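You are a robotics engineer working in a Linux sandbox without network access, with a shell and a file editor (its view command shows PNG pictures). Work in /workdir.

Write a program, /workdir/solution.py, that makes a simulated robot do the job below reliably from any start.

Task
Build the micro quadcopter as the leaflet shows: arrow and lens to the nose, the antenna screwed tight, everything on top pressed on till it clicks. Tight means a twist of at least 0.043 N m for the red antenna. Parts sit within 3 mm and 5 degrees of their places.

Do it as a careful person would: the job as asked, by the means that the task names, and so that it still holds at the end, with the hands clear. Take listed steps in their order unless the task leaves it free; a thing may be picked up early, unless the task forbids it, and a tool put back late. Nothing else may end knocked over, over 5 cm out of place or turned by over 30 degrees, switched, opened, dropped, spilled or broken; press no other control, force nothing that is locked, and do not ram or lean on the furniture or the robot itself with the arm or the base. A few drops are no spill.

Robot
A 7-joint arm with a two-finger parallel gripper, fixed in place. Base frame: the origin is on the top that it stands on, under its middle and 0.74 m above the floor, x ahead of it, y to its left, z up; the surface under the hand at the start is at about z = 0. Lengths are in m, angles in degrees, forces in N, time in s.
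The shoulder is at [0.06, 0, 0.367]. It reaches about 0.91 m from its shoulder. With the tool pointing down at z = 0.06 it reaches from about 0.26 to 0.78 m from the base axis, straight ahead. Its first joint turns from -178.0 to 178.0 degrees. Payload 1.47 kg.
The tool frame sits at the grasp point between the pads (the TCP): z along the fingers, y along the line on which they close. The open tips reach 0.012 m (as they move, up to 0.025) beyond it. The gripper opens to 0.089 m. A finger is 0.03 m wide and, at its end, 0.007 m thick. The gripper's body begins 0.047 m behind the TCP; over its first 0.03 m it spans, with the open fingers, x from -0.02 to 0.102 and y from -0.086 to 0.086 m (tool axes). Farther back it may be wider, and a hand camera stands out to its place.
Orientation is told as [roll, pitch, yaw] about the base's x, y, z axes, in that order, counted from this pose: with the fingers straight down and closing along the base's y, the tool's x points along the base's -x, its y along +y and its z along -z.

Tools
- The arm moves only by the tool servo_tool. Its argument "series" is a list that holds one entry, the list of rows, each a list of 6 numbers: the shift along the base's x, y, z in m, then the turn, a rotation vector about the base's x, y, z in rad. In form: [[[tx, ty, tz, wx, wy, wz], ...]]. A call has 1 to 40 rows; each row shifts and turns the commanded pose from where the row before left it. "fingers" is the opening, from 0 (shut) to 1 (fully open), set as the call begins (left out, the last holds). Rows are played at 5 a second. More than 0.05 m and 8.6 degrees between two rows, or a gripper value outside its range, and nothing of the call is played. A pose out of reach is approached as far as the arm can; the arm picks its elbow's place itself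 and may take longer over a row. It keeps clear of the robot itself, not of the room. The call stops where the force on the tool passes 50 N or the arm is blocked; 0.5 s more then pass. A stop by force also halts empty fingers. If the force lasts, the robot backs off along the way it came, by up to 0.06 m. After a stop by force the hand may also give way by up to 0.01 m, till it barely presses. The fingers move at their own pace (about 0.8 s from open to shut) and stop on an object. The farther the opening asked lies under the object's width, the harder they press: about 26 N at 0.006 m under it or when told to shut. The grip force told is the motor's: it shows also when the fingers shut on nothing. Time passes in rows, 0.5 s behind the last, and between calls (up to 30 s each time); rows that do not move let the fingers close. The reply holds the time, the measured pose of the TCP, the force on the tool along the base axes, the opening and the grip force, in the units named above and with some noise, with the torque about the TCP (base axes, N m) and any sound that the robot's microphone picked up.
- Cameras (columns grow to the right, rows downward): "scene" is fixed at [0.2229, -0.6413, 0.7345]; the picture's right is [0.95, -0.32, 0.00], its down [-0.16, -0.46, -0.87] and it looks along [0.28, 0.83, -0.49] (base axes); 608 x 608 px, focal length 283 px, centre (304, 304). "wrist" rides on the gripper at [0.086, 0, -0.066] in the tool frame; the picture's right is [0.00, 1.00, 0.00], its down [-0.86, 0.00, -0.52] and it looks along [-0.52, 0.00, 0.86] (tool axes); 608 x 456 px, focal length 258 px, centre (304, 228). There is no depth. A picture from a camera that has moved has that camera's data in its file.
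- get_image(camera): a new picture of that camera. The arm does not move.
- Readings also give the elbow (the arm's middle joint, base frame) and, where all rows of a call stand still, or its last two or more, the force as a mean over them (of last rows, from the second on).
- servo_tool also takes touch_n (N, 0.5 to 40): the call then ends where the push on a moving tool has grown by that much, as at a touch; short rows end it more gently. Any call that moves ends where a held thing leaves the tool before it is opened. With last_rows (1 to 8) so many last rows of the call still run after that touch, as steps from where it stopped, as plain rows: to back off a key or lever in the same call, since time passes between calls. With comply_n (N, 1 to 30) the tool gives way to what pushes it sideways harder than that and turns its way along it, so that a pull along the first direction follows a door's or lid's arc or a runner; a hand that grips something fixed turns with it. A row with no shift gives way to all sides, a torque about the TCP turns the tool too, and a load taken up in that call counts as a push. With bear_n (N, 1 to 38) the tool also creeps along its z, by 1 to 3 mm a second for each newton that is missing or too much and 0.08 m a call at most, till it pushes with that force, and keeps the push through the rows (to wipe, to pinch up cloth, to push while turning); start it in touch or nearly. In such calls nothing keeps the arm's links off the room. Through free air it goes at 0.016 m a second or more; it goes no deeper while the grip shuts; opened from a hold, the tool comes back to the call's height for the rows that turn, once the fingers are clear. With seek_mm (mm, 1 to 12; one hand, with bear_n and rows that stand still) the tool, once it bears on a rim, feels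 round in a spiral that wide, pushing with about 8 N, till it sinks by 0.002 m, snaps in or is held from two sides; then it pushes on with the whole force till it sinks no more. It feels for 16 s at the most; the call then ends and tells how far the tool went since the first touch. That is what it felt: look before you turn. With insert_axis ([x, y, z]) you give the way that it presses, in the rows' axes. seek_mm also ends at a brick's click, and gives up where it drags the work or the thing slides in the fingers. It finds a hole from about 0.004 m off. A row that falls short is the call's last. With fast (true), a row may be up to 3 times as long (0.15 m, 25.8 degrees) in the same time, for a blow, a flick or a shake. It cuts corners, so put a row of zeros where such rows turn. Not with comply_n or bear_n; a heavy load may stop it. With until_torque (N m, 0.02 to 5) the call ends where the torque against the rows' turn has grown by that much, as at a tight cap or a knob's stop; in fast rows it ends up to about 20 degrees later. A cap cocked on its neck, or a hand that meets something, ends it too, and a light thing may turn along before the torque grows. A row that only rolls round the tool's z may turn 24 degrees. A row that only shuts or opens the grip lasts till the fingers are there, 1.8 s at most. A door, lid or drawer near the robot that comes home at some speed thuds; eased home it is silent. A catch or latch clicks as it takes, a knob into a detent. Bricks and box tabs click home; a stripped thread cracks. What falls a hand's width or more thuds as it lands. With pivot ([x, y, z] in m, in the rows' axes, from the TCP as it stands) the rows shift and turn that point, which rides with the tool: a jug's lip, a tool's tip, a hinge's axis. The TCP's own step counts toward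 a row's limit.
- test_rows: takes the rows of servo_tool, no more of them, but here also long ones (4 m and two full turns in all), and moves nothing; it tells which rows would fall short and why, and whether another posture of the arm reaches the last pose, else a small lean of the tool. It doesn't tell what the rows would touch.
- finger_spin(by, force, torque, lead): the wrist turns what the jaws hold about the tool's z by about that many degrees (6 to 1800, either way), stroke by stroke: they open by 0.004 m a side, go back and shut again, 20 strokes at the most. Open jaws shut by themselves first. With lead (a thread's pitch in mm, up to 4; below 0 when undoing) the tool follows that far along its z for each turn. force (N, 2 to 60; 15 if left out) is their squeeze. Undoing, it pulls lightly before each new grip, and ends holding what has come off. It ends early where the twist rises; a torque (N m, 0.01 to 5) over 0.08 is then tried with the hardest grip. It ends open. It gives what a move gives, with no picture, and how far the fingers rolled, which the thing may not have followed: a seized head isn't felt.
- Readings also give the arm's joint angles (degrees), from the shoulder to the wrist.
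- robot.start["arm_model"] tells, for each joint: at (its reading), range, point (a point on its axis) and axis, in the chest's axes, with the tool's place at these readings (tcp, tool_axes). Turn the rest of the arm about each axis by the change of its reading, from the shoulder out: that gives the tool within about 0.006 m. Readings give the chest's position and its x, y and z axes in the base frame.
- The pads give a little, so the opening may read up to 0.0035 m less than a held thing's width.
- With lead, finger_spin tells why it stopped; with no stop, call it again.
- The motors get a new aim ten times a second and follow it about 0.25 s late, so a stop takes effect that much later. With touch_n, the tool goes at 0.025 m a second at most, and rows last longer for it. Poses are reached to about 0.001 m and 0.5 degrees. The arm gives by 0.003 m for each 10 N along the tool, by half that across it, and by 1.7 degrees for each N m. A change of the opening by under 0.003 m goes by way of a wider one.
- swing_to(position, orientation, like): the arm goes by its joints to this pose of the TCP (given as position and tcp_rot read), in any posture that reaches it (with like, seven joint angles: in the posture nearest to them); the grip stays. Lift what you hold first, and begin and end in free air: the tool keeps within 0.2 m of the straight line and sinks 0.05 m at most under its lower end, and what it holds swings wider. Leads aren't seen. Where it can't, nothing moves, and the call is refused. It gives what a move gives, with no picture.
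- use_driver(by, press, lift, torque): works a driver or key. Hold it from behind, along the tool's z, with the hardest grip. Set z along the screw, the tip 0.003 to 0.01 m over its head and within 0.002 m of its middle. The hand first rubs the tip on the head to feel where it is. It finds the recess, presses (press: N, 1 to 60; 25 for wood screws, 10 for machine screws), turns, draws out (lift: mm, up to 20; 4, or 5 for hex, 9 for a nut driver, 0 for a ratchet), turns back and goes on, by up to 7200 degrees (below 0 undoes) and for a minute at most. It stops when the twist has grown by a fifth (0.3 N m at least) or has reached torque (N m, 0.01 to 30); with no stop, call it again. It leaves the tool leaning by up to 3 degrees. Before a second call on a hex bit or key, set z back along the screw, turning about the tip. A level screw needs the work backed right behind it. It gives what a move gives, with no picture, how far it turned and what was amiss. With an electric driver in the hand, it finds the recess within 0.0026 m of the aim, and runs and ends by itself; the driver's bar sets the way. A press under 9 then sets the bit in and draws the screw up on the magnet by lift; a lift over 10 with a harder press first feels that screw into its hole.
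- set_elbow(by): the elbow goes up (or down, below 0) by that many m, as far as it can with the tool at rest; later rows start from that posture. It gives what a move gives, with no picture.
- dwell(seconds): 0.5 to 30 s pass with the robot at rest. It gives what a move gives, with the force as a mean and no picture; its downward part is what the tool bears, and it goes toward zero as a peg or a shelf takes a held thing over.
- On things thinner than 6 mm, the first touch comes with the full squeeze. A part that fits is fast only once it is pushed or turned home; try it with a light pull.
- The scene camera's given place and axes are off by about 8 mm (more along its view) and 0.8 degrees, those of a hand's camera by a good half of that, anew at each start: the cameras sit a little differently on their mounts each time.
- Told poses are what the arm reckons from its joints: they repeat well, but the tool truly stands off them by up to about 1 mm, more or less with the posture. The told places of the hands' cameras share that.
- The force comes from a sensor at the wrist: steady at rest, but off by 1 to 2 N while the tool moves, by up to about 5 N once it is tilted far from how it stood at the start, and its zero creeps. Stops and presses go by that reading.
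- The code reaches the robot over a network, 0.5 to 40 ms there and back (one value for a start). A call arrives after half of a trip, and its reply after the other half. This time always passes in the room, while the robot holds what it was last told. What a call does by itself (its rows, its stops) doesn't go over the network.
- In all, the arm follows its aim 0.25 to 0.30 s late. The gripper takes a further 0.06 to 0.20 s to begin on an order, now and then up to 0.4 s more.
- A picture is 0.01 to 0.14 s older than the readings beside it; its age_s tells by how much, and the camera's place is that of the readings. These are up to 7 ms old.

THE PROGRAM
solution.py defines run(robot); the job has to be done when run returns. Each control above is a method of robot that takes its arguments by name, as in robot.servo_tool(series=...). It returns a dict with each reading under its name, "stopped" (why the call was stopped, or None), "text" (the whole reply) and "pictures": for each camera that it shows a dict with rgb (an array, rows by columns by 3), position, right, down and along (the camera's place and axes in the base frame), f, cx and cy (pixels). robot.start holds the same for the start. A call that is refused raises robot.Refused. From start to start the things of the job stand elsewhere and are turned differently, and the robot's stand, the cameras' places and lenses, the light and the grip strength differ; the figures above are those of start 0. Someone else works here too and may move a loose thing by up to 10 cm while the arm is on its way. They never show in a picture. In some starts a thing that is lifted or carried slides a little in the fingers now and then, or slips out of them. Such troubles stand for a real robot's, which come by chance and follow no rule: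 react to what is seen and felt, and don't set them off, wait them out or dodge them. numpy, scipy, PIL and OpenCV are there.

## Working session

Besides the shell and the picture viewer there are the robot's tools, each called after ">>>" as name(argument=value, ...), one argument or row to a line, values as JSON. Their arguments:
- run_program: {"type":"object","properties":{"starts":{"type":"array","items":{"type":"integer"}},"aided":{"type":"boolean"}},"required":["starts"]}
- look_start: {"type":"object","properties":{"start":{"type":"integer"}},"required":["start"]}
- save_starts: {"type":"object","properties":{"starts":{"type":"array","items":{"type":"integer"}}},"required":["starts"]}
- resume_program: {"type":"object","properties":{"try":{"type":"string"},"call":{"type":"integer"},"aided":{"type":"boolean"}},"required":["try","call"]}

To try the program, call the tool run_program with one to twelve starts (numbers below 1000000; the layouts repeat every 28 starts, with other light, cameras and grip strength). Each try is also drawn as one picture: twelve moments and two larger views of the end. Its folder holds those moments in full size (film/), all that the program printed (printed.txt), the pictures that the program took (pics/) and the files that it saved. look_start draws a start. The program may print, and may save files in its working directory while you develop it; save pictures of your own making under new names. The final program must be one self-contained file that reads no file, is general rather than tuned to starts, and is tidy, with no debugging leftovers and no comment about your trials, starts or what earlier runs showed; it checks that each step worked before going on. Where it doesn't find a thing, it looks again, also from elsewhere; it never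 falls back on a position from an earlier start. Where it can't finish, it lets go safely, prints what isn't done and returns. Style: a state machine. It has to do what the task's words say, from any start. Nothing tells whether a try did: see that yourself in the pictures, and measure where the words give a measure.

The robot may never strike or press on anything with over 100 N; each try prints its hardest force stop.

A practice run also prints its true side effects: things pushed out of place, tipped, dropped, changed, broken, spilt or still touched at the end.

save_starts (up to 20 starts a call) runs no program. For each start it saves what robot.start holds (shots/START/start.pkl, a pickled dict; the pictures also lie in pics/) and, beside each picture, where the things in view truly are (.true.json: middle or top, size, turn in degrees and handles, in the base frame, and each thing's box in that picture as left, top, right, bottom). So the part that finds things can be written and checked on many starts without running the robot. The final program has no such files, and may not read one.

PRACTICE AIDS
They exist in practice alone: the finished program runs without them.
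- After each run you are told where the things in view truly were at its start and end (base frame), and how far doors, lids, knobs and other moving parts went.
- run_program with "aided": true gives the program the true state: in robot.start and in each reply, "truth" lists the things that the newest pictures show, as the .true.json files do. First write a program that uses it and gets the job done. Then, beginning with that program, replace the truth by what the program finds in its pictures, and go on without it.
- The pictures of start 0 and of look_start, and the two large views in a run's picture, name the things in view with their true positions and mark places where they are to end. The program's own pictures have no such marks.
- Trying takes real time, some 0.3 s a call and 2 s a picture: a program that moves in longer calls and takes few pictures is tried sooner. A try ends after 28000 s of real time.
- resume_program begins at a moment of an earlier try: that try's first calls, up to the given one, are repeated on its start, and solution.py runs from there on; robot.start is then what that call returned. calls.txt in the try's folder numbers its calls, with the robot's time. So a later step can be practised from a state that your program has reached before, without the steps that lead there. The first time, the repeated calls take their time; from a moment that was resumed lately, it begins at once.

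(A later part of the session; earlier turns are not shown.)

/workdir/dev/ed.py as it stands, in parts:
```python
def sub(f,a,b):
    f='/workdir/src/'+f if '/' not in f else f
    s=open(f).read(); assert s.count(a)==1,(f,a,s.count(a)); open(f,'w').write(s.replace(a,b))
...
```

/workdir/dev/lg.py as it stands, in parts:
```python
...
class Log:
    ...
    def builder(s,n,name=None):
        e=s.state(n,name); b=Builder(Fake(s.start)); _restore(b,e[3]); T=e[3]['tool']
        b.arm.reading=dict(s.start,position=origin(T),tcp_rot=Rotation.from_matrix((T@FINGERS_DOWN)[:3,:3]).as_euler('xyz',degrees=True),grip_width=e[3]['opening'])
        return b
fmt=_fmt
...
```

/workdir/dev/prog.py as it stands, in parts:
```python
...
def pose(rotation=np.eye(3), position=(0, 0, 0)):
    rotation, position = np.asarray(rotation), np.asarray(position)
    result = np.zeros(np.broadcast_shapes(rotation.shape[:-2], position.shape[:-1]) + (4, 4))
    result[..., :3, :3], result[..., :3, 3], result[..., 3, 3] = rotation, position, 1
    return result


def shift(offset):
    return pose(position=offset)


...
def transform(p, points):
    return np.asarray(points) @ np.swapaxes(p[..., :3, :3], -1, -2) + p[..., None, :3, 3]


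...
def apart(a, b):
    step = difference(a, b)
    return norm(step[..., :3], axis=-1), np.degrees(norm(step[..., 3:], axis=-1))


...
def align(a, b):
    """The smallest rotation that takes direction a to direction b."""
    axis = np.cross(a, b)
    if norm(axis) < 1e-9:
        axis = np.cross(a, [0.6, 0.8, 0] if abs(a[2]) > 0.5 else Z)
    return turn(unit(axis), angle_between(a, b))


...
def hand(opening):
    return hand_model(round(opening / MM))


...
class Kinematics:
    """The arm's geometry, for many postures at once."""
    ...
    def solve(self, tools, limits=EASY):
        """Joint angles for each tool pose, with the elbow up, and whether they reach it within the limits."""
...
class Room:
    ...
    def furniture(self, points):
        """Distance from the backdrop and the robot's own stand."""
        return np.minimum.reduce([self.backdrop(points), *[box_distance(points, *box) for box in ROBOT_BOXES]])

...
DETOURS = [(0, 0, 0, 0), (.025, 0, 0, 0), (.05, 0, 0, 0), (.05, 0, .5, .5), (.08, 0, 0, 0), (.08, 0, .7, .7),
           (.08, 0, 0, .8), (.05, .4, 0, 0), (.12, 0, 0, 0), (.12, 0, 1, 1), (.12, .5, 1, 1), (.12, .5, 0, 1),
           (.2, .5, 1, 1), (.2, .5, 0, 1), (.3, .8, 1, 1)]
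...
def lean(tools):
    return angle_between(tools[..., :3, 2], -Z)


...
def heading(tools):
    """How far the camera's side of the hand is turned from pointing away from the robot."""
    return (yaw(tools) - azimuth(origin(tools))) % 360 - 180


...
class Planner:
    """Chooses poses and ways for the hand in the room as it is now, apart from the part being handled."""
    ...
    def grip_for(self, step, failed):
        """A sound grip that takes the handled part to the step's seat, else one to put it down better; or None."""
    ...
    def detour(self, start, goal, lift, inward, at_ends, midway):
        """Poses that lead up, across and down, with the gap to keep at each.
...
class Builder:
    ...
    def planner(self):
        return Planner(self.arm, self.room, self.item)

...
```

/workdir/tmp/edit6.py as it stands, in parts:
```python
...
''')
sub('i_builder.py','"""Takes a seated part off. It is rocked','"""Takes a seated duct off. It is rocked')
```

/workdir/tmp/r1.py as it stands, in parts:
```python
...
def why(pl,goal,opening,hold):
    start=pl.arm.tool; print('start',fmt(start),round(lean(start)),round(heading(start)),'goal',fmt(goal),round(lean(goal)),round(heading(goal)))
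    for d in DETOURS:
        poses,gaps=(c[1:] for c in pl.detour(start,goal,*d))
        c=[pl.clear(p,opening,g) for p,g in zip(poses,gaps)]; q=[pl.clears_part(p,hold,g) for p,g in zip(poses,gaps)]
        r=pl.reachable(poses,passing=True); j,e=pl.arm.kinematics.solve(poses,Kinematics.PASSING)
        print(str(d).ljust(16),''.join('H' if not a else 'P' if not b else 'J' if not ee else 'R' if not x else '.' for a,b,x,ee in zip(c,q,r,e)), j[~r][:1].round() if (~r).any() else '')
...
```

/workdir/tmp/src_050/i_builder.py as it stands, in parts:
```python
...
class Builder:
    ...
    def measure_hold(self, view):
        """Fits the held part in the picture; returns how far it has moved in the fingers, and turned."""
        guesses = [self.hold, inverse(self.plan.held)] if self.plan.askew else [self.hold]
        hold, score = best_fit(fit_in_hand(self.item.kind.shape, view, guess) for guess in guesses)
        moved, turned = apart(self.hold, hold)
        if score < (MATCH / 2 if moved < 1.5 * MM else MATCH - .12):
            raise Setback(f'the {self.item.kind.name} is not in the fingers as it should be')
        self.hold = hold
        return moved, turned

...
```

View /workdir/tmp/m.png

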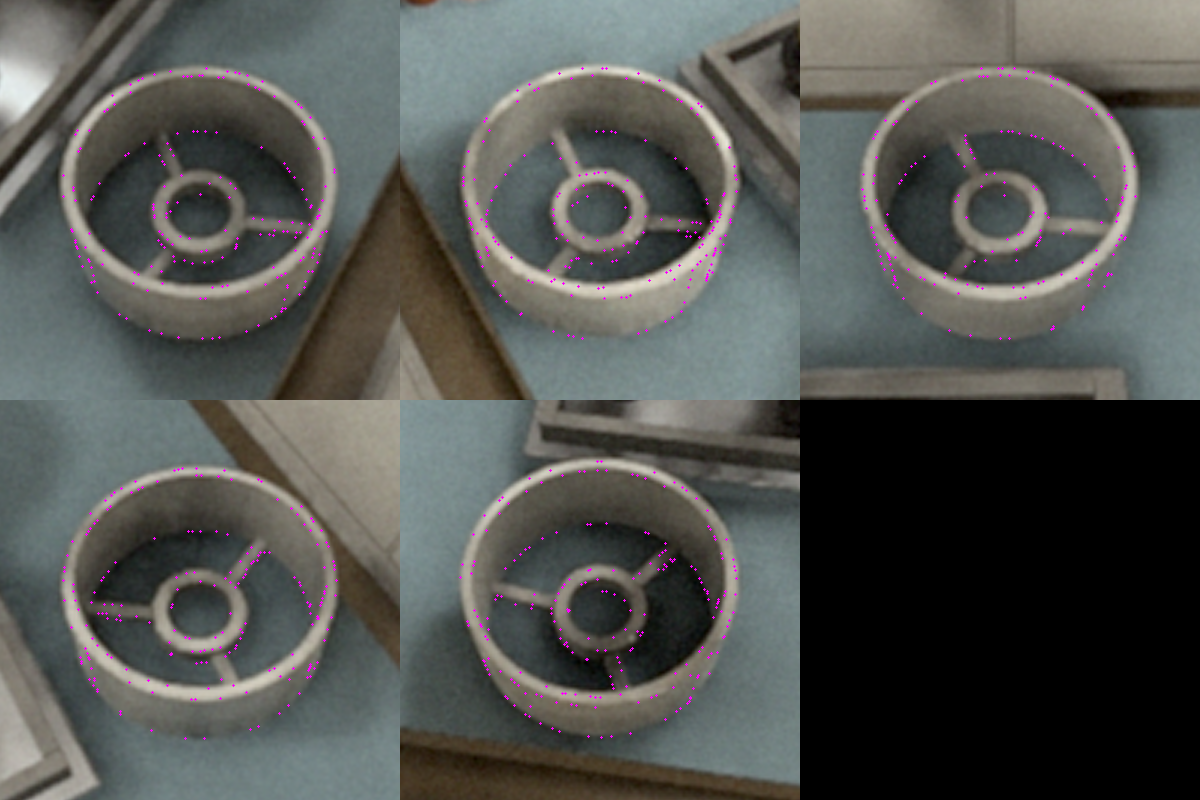

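```bash
cd /workdir && cp -r src tmp/src_055 && python - <<'E'
import sys; sys.path.insert(0,'dev')
from ed import *
sub('i_builder.py','''for guess in guesses)
        moved, turned = apart(self.hold, hold)
''','''for guess in guesses)
        if self.item.kind.rim:   # a ring's wall hides its spokes, so the picture doesn't tell its spin
            hold[:3, :3] = (align(self.hold[:3, 2], hold[:3, 2]) @ self.hold)[:3, :3]
        moved, turned = apart(self.hold, hold)
''')
E
./mk.sh; export OMP_NUM_THREADS=1 OPENBLAS_NUM_THREADS=1; cat tmp/r1.py | head -40; ./tr.sh 055_start130 296 330 190
```

```text
import sys; sys.path.insert(0,'/workdir/dev')
from lg import *
def why(pl,goal,opening,hold):
    start=pl.arm.tool; print('start',fmt(start),round(lean(start)),round(heading(start)),'goal',fmt(goal),round(lean(goal)),round(heading(goal)))
    for d in DETOURS:
        poses,gaps=(c[1:] for c in pl.detour(start,goal,*d))
        c=[pl.clear(p,opening,g) for p,g in zip(poses,gaps)]; q=[pl.clears_part(p,hold,g) for p,g in zip(poses,gaps)]
        r=pl.reachable(poses,passing=True); j,e=pl.arm.kinematics.solve(poses,Kinematics.PASSING)
        print(str(d).ljust(16),''.join('H' if not a else 'P' if not b else 'J' if not ee else 'R' if not x else '.' for a,b,x,ee in zip(c,q,r,e)), j[~r][:1].round() if (~r).any() else '')
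if __name__=='__main__':
    L=Log('048_start90'); b=L.builder(431,'set_down'); pl=b.planner(); tool,way=pl.rest_for(inverse(b.hold),b.plan.width); why(pl,shift(.025*Z)@tool,.012,b.hold)
    L=Log('042_start105'); b=L.builder(473,'seat'); pl=b.planner(); seat,way=pl.seat_for(b.step,inverse(b.hold),b.plan.width,-1.5*MM); why(pl,shift(.019*Z)@b.room.frame@seat@inverse(b.hold),.012,b.hold)
  #296 t=504.4 21 {touch_n: 3} p=[0.3291,0.2401,0.068] rot=[0.0,-9.8,-134.3] F=[0.2,-0.6,0.3] w=0.0572 g=27.9 j=[57,20,-14,142,9,28,-10]
  #297 t=505.1 1 p=[0.3291,0.2402,0.0674] rot=[0.1,-9.8,-134.3] F=[0.0,-0.7,1.0] w=0.0572 g=27.5 j=[57,20,-14,142,9,28,-10]
  #298 t=505.9 1 p=[0.3285,0.24,0.0663] rot=[0.2,-9.8,-134.3] F=[-0.6,-0.9,0.9] w=0.0572 g=27.7 j=[57,20,-14,142,9,28,-10] HEARD snap
  pressed clicked=True height 0.7
  #299 t=506.9 1 {fingers: 0.731} p=[0.3287,0.24,0.0662] rot=[0.1,-9.8,-134.3] F=[0.4,-0.5,0.5] w=0.0652 g=0.1 j=[57,20,-14,142,9,28,-10]
  #300 t=508.2 4 p=[0.3295,0.2398,0.1061] rot=[0.1,-9.7,-134.3] F=[0.5,-0.3,0.1] w=0.0652 g=0.0 j=[58,13,-16,143,5,34,-7]
== check #300 t=508.2 tries=0 built=5 duct (326.6,237.8,37.7) tilt 0.3 yaw 119.9 score 0.77
  on_seat True clicked=True score 0.84 off (0.2,-0.2,0.3) tilt 0.2 yaw 0.1
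== choose #301 t=508.2 tries=0 built=6 
== inspect #301 t=508.2 tries=0 built=6 duct (237.0,135.6,15.3) tilt 31.6 yaw 46.6 score 0.84
  #303 t=512.9 19 {fingers: 1.0} p=[0.2615,0.141,0.1081] rot=[19.9,1.9,120.4] F=[0.4,-0.2,0.3] w=0.0888 g=0.1 j=[62,2,-26,157,2,41,94]
  #306 t=520.0 32 {fingers: 1.0} p=[0.2592,0.1525,0.1061] rot=[-19.6,3.0,-45.5] F=[0.4,-0.2,0.2] w=0.0888 g=0.0 j=[51,3,-13,156,2,41,-99]
  #309 t=525.1 19 {fingers: 1.0} p=[0.2657,0.1487,0.1059] rot=[-3.3,-19.8,-134.7] F=[0.5,-0.4,0.4] w=0.0888 g=0.0 j=[52,4,-15,155,2,41,-10]
  #312 t=532.2 28 {fingers: 1.0} p=[0.2551,0.1463,0.109] rot=[8.4,18.4,61.2] F=[0.5,-0.3,0.3] w=0.0888 g=0.1 j=[53,2,-16,157,1,41,156]
== grip #313 t=532.2 tries=0 built=6 duct (237.1,135.4,15.0) tilt 31.4 yaw 23.8 score 0.79
  grip_for 0.5s direct=True w=58.0 open=74.0 lean=25 slant=10 heading=10 at=[ 2.2  0.6 29. ]
  #314 t=535.2 1 {fingers: 0.832} p=[0.2551,0.1463,0.1089] rot=[8.4,18.4,61.2] F=[0.5,-0.3,0.3] w=0.074 g=0.1 j=[53,2,-16,157,1,41,156]
  #315 t=538.2 3 {touch_n: 5} p=[0.2543,0.1465,0.1388] rot=[8.4,18.3,61.3] F=[0.3,-0.6,0.2] w=0.074 g=0.1 j=[52,-5,-16,157,-2,48,158]
  !! grip: no clear way
== choose #315 t=538.2 tries=1 built=6 duct (237.1,135.4,15.0) tilt 31.4 yaw 23.8 score 0.79
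== inspect #315 t=538.2 tries=1 built=6 duct (344.7,151.0,18.0) tilt 0.0 yaw 104.1 score 0.81
  #317 t=544.7 23 {fingers: 1.0} p=[0.3475,0.1487,0.1167] rot=[-0.1,-0.1,-180.0] F=[0.4,-0.5,0.4] w=0.0888 g=0.0 j=[59,1,-31,159,2,20,25]
  #320 t=549.0 18 {fingers: 1.0} p=[0.3454,0.1579,0.1169] rot=[0.1,0.1,-59.9] F=[0.5,-0.5,0.4] w=0.0888 g=0.1 j=[52,2,-23,159,2,20,-93]
  #323 t=552.7 10 {fingers: 1.0} p=[0.3501,0.154,0.117] rot=[0.0,0.2,-119.9] F=[0.6,-0.3,0.5] w=0.0888 g=0.1 j=[52,2,-24,158,2,20,-34]
  #326 t=559.8 25 {fingers: 1.0} p=[0.3385,0.1496,0.1164] rot=[0.0,-0.2,59.8] F=[0.4,-0.5,0.5] w=0.0888 g=0.1 j=[50,0,-22,161,0,19,148]
== grip #327 t=559.8 tries=1 built=6 duct (345.3,151.1,18.9) tilt 0.6 yaw 103.9 score 0.74
  grip_for 0.6s direct=True w=58.0 open=74.0 lean=9 slant=10 heading=1 at=[ 0.6 -2.2 29. ]
  #328 t=563.5 1 {fingers: 0.832} p=[0.3386,0.1496,0.1164] rot=[0.0,-0.2,59.9] F=[0.5,-0.3,0.4] w=0.074 g=0.0 j=[50,0,-22,161,0,19,148]
  #330 t=568.5 22 p=[0.3465,0.1521,0.0882] rot=[0.0,-9.5,-151.0] F=[0.6,-0.4,0.5] w=0.074 g=0.1 j=[40,11,-12,150,5,28,-4]
  confirm True (345.3,151.0,18.8) tilt 0.7 yaw 104.0
```

```bash
cd /workdir && export OMP_NUM_THREADS=1 OPENBLAS_NUM_THREADS=1; cat > tmp/r2.py <<'E'
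import sys; sys.path.insert(0,'/workdir/tmp')
from r1 import *
L=Log('055_start130'); b=L.builder(313,'grip'); plan=b.planner().grip_for(b.step,[])
goal=shift(plan.way)@b.item.pose@plan.tool
pl=Planner(b.arm,b.room,None)
why(pl,goal,plan.opening,None)
print(pl.arm.kinematics.solve(goal[None])[0].round())
poses,gaps=pl.detour(b.arm.tool,goal,*DETOURS[0])
for p in poses: print(fmt(p), round(lean(p)), round(heading(p)), (b.room.furniture(transform(p,hand(.074)[1])).min()*1e3).round(1), pl.arm.kinematics.solve(p[None],Kinematics.PASSING)[0].round())
E
python tmp/r2.py
```

```text
start (255.1,146.3,109.0) tilt 159.8 yaw -118.8 20 -157 goal (249.6,111.3,77.6) tilt 154.6 yaw 42.1 25 14
(0, 0, 0, 0)     .................................................JJJJJJJJJ.... [[ 30. -11.  -9. 174.  49.  26. -45.]]
(0.025, 0, 0, 0) ..........................................JJJJJJJJJJJJJJJJJJ.. [[ 26. -19.  -4. 174.  31.  32.  -5.]]
(0.05, 0, 0, 0)  .............................................JJJJJJJJJJJJJJJJJJ... [[ 22. -27.  -3. 174.  26.  40.  -5.]]
(0.05, 0, 0.5, 0.5) ....................................JJJJJJJJJJJJJJJJJJJJJJJJJJJJ.. [[ 30. -28.  -1. 174.  10.  37.  43.]]
(0.08, 0, 0, 0)  ....................................................JJJJJJJJJJJJJJJJ.. [[ 17. -36.  -2. 174.  25.  48. -21.]]
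(0.08, 0, 0.7, 0.7) ...........................................JJJJJJJJJJJJJJJJJJJJJJJJJ.. [[ 30. -38.  -0. 174.   6.  45.  33.]]
(0.08, 0, 0, 0.8) ..............................................JJJJJJJJJJJJJJJJJJJJJJ.. [[ 26. -37.  -1. 174.  13.  46.  15.]]
(0.05, 0.4, 0, 0) ............................................................JJ.... [[ 23. -21.  -6. 174.  44.  34. -66.]]
(0.12, 0, 0, 0)  ................................................................JJJJJJJJJ... [[ 10. -44.  -3. 174.  28.  57. -53.]]
(0.12, 0, 1, 1)  .......H.........................................................JJJJJJJJJ.. [[ 27. -46.  -0. 176.   5.  49. -21.]]
(0.12, 0.5, 1, 1) .....................................................................JJJJJJJ.. [[ 28. -34.  -1. 175.  12.  38. -27.]]
(0.12, 0.5, 0, 1) .....................................................................JJJJJJ... [[ 18. -31.  -4. 174.  36.  43. -58.]]
(0.2, 0.5, 1, 1) .............................................................................JJJJJJJ.. [[ 24. -39.  -2. 175.  17.  44. -34.]]
(0.2, 0.5, 0, 1) .............................................................................JJJJJJ... [[ 15. -36.  -3. 174.  32.  48. -55.]]
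(0.3, 0.8, 1, 1) .....................................................................................JJJJJJJ.. [[ 23. -37.  -2. 175.  21.  43. -38.]]
[[ 31.   2. -11. 170.  77.  26. -99.]]
(255.1,146.3,109.0) tilt 159.8 yaw -118.8 20 -157 34.2 [[ 37.   2.  -0. 157.   0.  41. 157.]]
(255.1,146.3,109.0) tilt 159.8 yaw -118.8 20 -157 34.2 [[ 37.   2.  -0. 157.   0.  41. 157.]]
(255.1,146.3,109.0) tilt 159.8 yaw -118.8 20 -157 34.2 [[ 37.   2.  -0. 157.   0.  41. 157.]]
(255.0,145.7,109.0) tilt 160.3 yaw -115.8 20 -154 36.8 [[ 36.   1.   0. 158.   1.  41. 153.]]
(254.9,145.0,109.0) tilt 160.8 yaw -112.8 19 -151 40.2 [[ 36.   1.   0. 158.   1.  40. 149.]]
(254.8,144.4,109.0) tilt 161.3 yaw -109.9 19 -148 43.4 [[ 36.   1.   0. 159.   2.  40. 146.]]
(254.7,143.8,109.0) tilt 161.8 yaw -106.9 18 -145 46.6 [[ 36.   0.   0. 159.   2.  39. 142.]]
(254.6,143.2,109.0) tilt 162.3 yaw -104.1 18 -142 50.1 [[ 35.  -0.   0. 160.   3.  38. 138.]]
(254.5,142.5,109.0) tilt 162.7 yaw -101.2 17 -139 53.7 [[ 35.  -1.   0. 160.   4.  38. 134.]]
(254.4,141.9,109.0) tilt 163.2 yaw -98.4 17 -136 56.6 [[ 35.  -1.   0. 161.   4.  37. 130.]]
(254.3,141.3,109.0) tilt 163.6 yaw -95.6 16 -133 55.5 [[ 34.  -2.  -0. 161.   5.  37. 127.]]
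(254.2,140.7,109.0) tilt 164.0 yaw -92.8 16 -130 50.8 [[ 34.  -2.  -0. 162.   6.  36. 123.]]
(254.1,140.0,109.0) tilt 164.4 yaw -90.1 16 -127 46.5 [[ 34.  -2.  -0. 162.   6.  35. 119.]]
(254.0,139.4,109.0) tilt 164.8 yaw -87.3 15 -124 42.9 [[ 34.  -3.  -0. 163.   7.  35. 115.]]
(253.9,138.8,109.0) tilt 165.1 yaw -84.5 15 -120 39.9 [[ 33.  -3.  -0. 163.   8.  34. 111.]]
(253.8,138.2,109.0) tilt 165.5 yaw -81.8 15 -117 37.9 [[ 33.  -3.  -0. 164.   8.  34. 107.]]
(253.7,137.5,109.0) tilt 165.8 yaw -79.0 14 -114 36.9 [[ 33.  -4.  -0. 164.   9.  33. 103.]]
(253.6,136.9,109.0) tilt 166.0 yaw -76.2 14 -111 37.0 [[ 33.  -4.  -0. 165.  10.  33.  99.]]
(253.5,136.3,109.0) tilt 166.3 yaw -73.4 14 -108 37.1 [[ 32.  -4.  -0. 165.  11.  32.  95.]]
(253.4,135.7,109.0) tilt 166.5 yaw -70.6 13 -105 37.5 [[ 32.  -5.  -1. 165.  12.  32.  91.]]
(253.3,135.0,109.0) tilt 166.7 yaw -67.8 13 -102 36.2 [[ 32.  -5.  -1. 166.  13.  31.  87.]]
(253.2,134.4,109.0) tilt 166.9 yaw -64.9 13 -99 35.5 [[ 32.  -5.  -1. 166.  14.  31.  83.]]
(253.1,133.8,109.0) tilt 167.0 yaw -62.0 13 -96 33.7 [[ 32.  -6.  -1. 167.  15.  31.  79.]]
(253.0,133.2,109.0) tilt 167.1 yaw -59.1 13 -93 31.7 [[ 32.  -6.  -1. 167.  16.  30.  75.]]
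(252.9,132.5,109.0) tilt 167.1 yaw -56.2 13 -90 31.0 [[ 32.  -6.  -1. 168.  17.  30.  70.]]
(252.8,131.9,109.0) tilt 167.2 yaw -53.3 13 -87 31.5 [[ 32.  -7.  -1. 168.  18.  29.  66.]]
(252.7,131.3,109.0) tilt 167.2 yaw -50.3 13 -84 33.1 [[ 32.  -7.  -2. 168.  19.  29.  62.]]
(252.6,130.7,109.0) tilt 167.1 yaw -47.3 13 -81 34.9 [[ 31.  -7.  -2. 169.  20.  29.  58.]]
(252.5,130.0,109.0) tilt 167.0 yaw -44.2 13 -78 36.9 [[ 31.  -8.  -2. 169.  21.  28.  53.]]
(252.4,129.4,109.0) tilt 166.9 yaw -41.2 13 -75 39.1 [[ 31.  -8.  -2. 169.  22.  28.  49.]]
(252.3,128.8,109.0) tilt 166.8 yaw -38.1 13 -72 41.5 [[ 31.  -8.  -3. 170.  24.  28.  45.]]
(252.2,128.2,109.0) tilt 166.6 yaw -35.0 13 -69 44.1 [[ 31.  -8.  -3. 170.  25.  27.  40.]]
(252.1,127.5,109.0) tilt 166.4 yaw -31.9 14 -66 46.8 [[ 31.  -9.  -3. 170.  26.  27.  36.]]
(252.0,126.9,109.0) tilt 166.1 yaw -28.8 14 -62 48.0 [[ 32.  -9.  -4. 171.  27.  27.  32.]]
(251.9,126.3,109.0) tilt 165.9 yaw -25.7 14 -59 49.5 [[ 32.  -9.  -4. 171.  29.  26.  27.]]
(251.8,125.7,109.0) tilt 165.6 yaw -22.6 14 -56 51.1 [[ 32.  -9.  -4. 171.  30.  26.  23.]]
(251.7,125.0,109.0) tilt 165.3 yaw -19.5 15 -53 52.8 [[ 32.  -9.  -4. 172.  31.  26.  18.]]
(251.6,124.4,109.0) tilt 164.9 yaw -16.4 15 -50 54.8 [[ 32. -10.  -5. 172.  33.  26.  14.]]
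(251.5,123.8,109.0) tilt 164.6 yaw -13.3 15 -47 56.8 [[ 32. -10.  -5. 172.  34.  26.   9.]]
(251.4,123.2,109.0) tilt 164.2 yaw -10.3 16 -44 59.1 [[ 32. -10.  -5. 172.  35.  26.   5.]]
(251.3,122.5,109.0) tilt 163.8 yaw -7.3 16 -41 61.5 [[ 32. -10.  -6. 172.  36.  25.   0.]]
(251.2,121.9,109.0) tilt 163.4 yaw -4.3 17 -38 64.0 [[ 32. -10.  -6. 173.  38.  25.  -4.]]
(251.1,121.3,109.0) tilt 162.9 yaw -1.3 17 -35 66.6 [[ 32. -10.  -6. 173.  39.  25.  -9.]]
(251.0,120.7,109.0) tilt 162.5 yaw 1.6 18 -32 69.4 [[ 31. -10.  -7. 173.  40.  25. -13.]]
(250.9,120.0,109.0) tilt 162.0 yaw 4.5 18 -29 70.9 [[ 31. -11.  -7. 173.  42.  25. -18.]]
(250.8,119.4,109.0) tilt 161.5 yaw 7.3 18 -26 70.0 [[ 31. -11.  -7. 173.  43.  25. -23.]]
(250.7,118.8,109.0) tilt 161.1 yaw 10.2 19 -23 69.2 [[ 31. -11.  -8. 174.  44.  25. -27.]]
(250.6,118.2,109.0) tilt 160.6 yaw 12.9 19 -20 67.9 [[ 31. -11.  -8. 174.  46.  25. -32.]]
(250.5,117.5,109.0) tilt 160.1 yaw 15.7 20 -17 66.6 [[ 31. -11.  -8. 174.  47.  26. -36.]]
(250.4,116.9,109.0) tilt 159.5 yaw 18.4 20 -14 65.5 [[ 31. -11.  -8. 174.  48.  26. -41.]]
(250.3,116.3,109.0) tilt 159.0 yaw 21.1 21 -10 61.7 [[ 30. -11.  -9. 174.  49.  26. -45.]]
(250.2,115.7,109.0) tilt 158.5 yaw 23.8 22 -7 58.0 [[ 30. -11.  -9. 174.  51.  26. -50.]]
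(250.1,115.0,109.0) tilt 157.9 yaw 26.4 22 -4 53.6 [[ 30. -11.  -9. 174.  52.  26. -55.]]
(250.1,114.4,109.0) tilt 157.4 yaw 29.0 23 -1 49.3 [[ 30. -11.  -9. 174.  53.  26. -59.]]
(250.0,113.8,109.0) tilt 156.8 yaw 31.7 23 2 45.5 [[ 29. -11. -10. 174.  54.  27. -64.]]
(249.9,113.2,109.0) tilt 156.3 yaw 34.3 24 5 42.0 [[ 29. -11. -10. 174.  55.  27. -68.]]
(249.8,112.5,109.0) tilt 155.7 yaw 36.9 24 8 38.9 [[ 28. -11. -10. 174.  56.  27. -73.]]
(249.7,111.9,109.0) tilt 155.1 yaw 39.5 25 11 35.9 [[ 28. -11. -10. 174.  57.  28. -77.]]
(249.6,111.3,109.0) tilt 154.6 yaw 42.1 25 14 33.7 [[ 27. -11. -10. 175.  58.  28. -82.]]
(249.6,111.3,101.1) tilt 154.6 yaw 42.1 25 14 33.7 [[ 29.  -8. -11. 173.  63.  27. -86.]]
(249.6,111.3,93.3) tilt 154.6 yaw 42.1 25 14 33.7 [[ 30.  -5. -11. 172.  68.  27. -90.]]
(249.6,111.3,85.4) tilt 154.6 yaw 42.1 25 14 33.7 [[ 31.  -2. -11. 171.  72.  26. -95.]]
(249.6,111.3,77.6) tilt 154.6 yaw 42.1 25 14 33.7 [[ 31.   2. -11. 170.  77.  26. -99.]]
```

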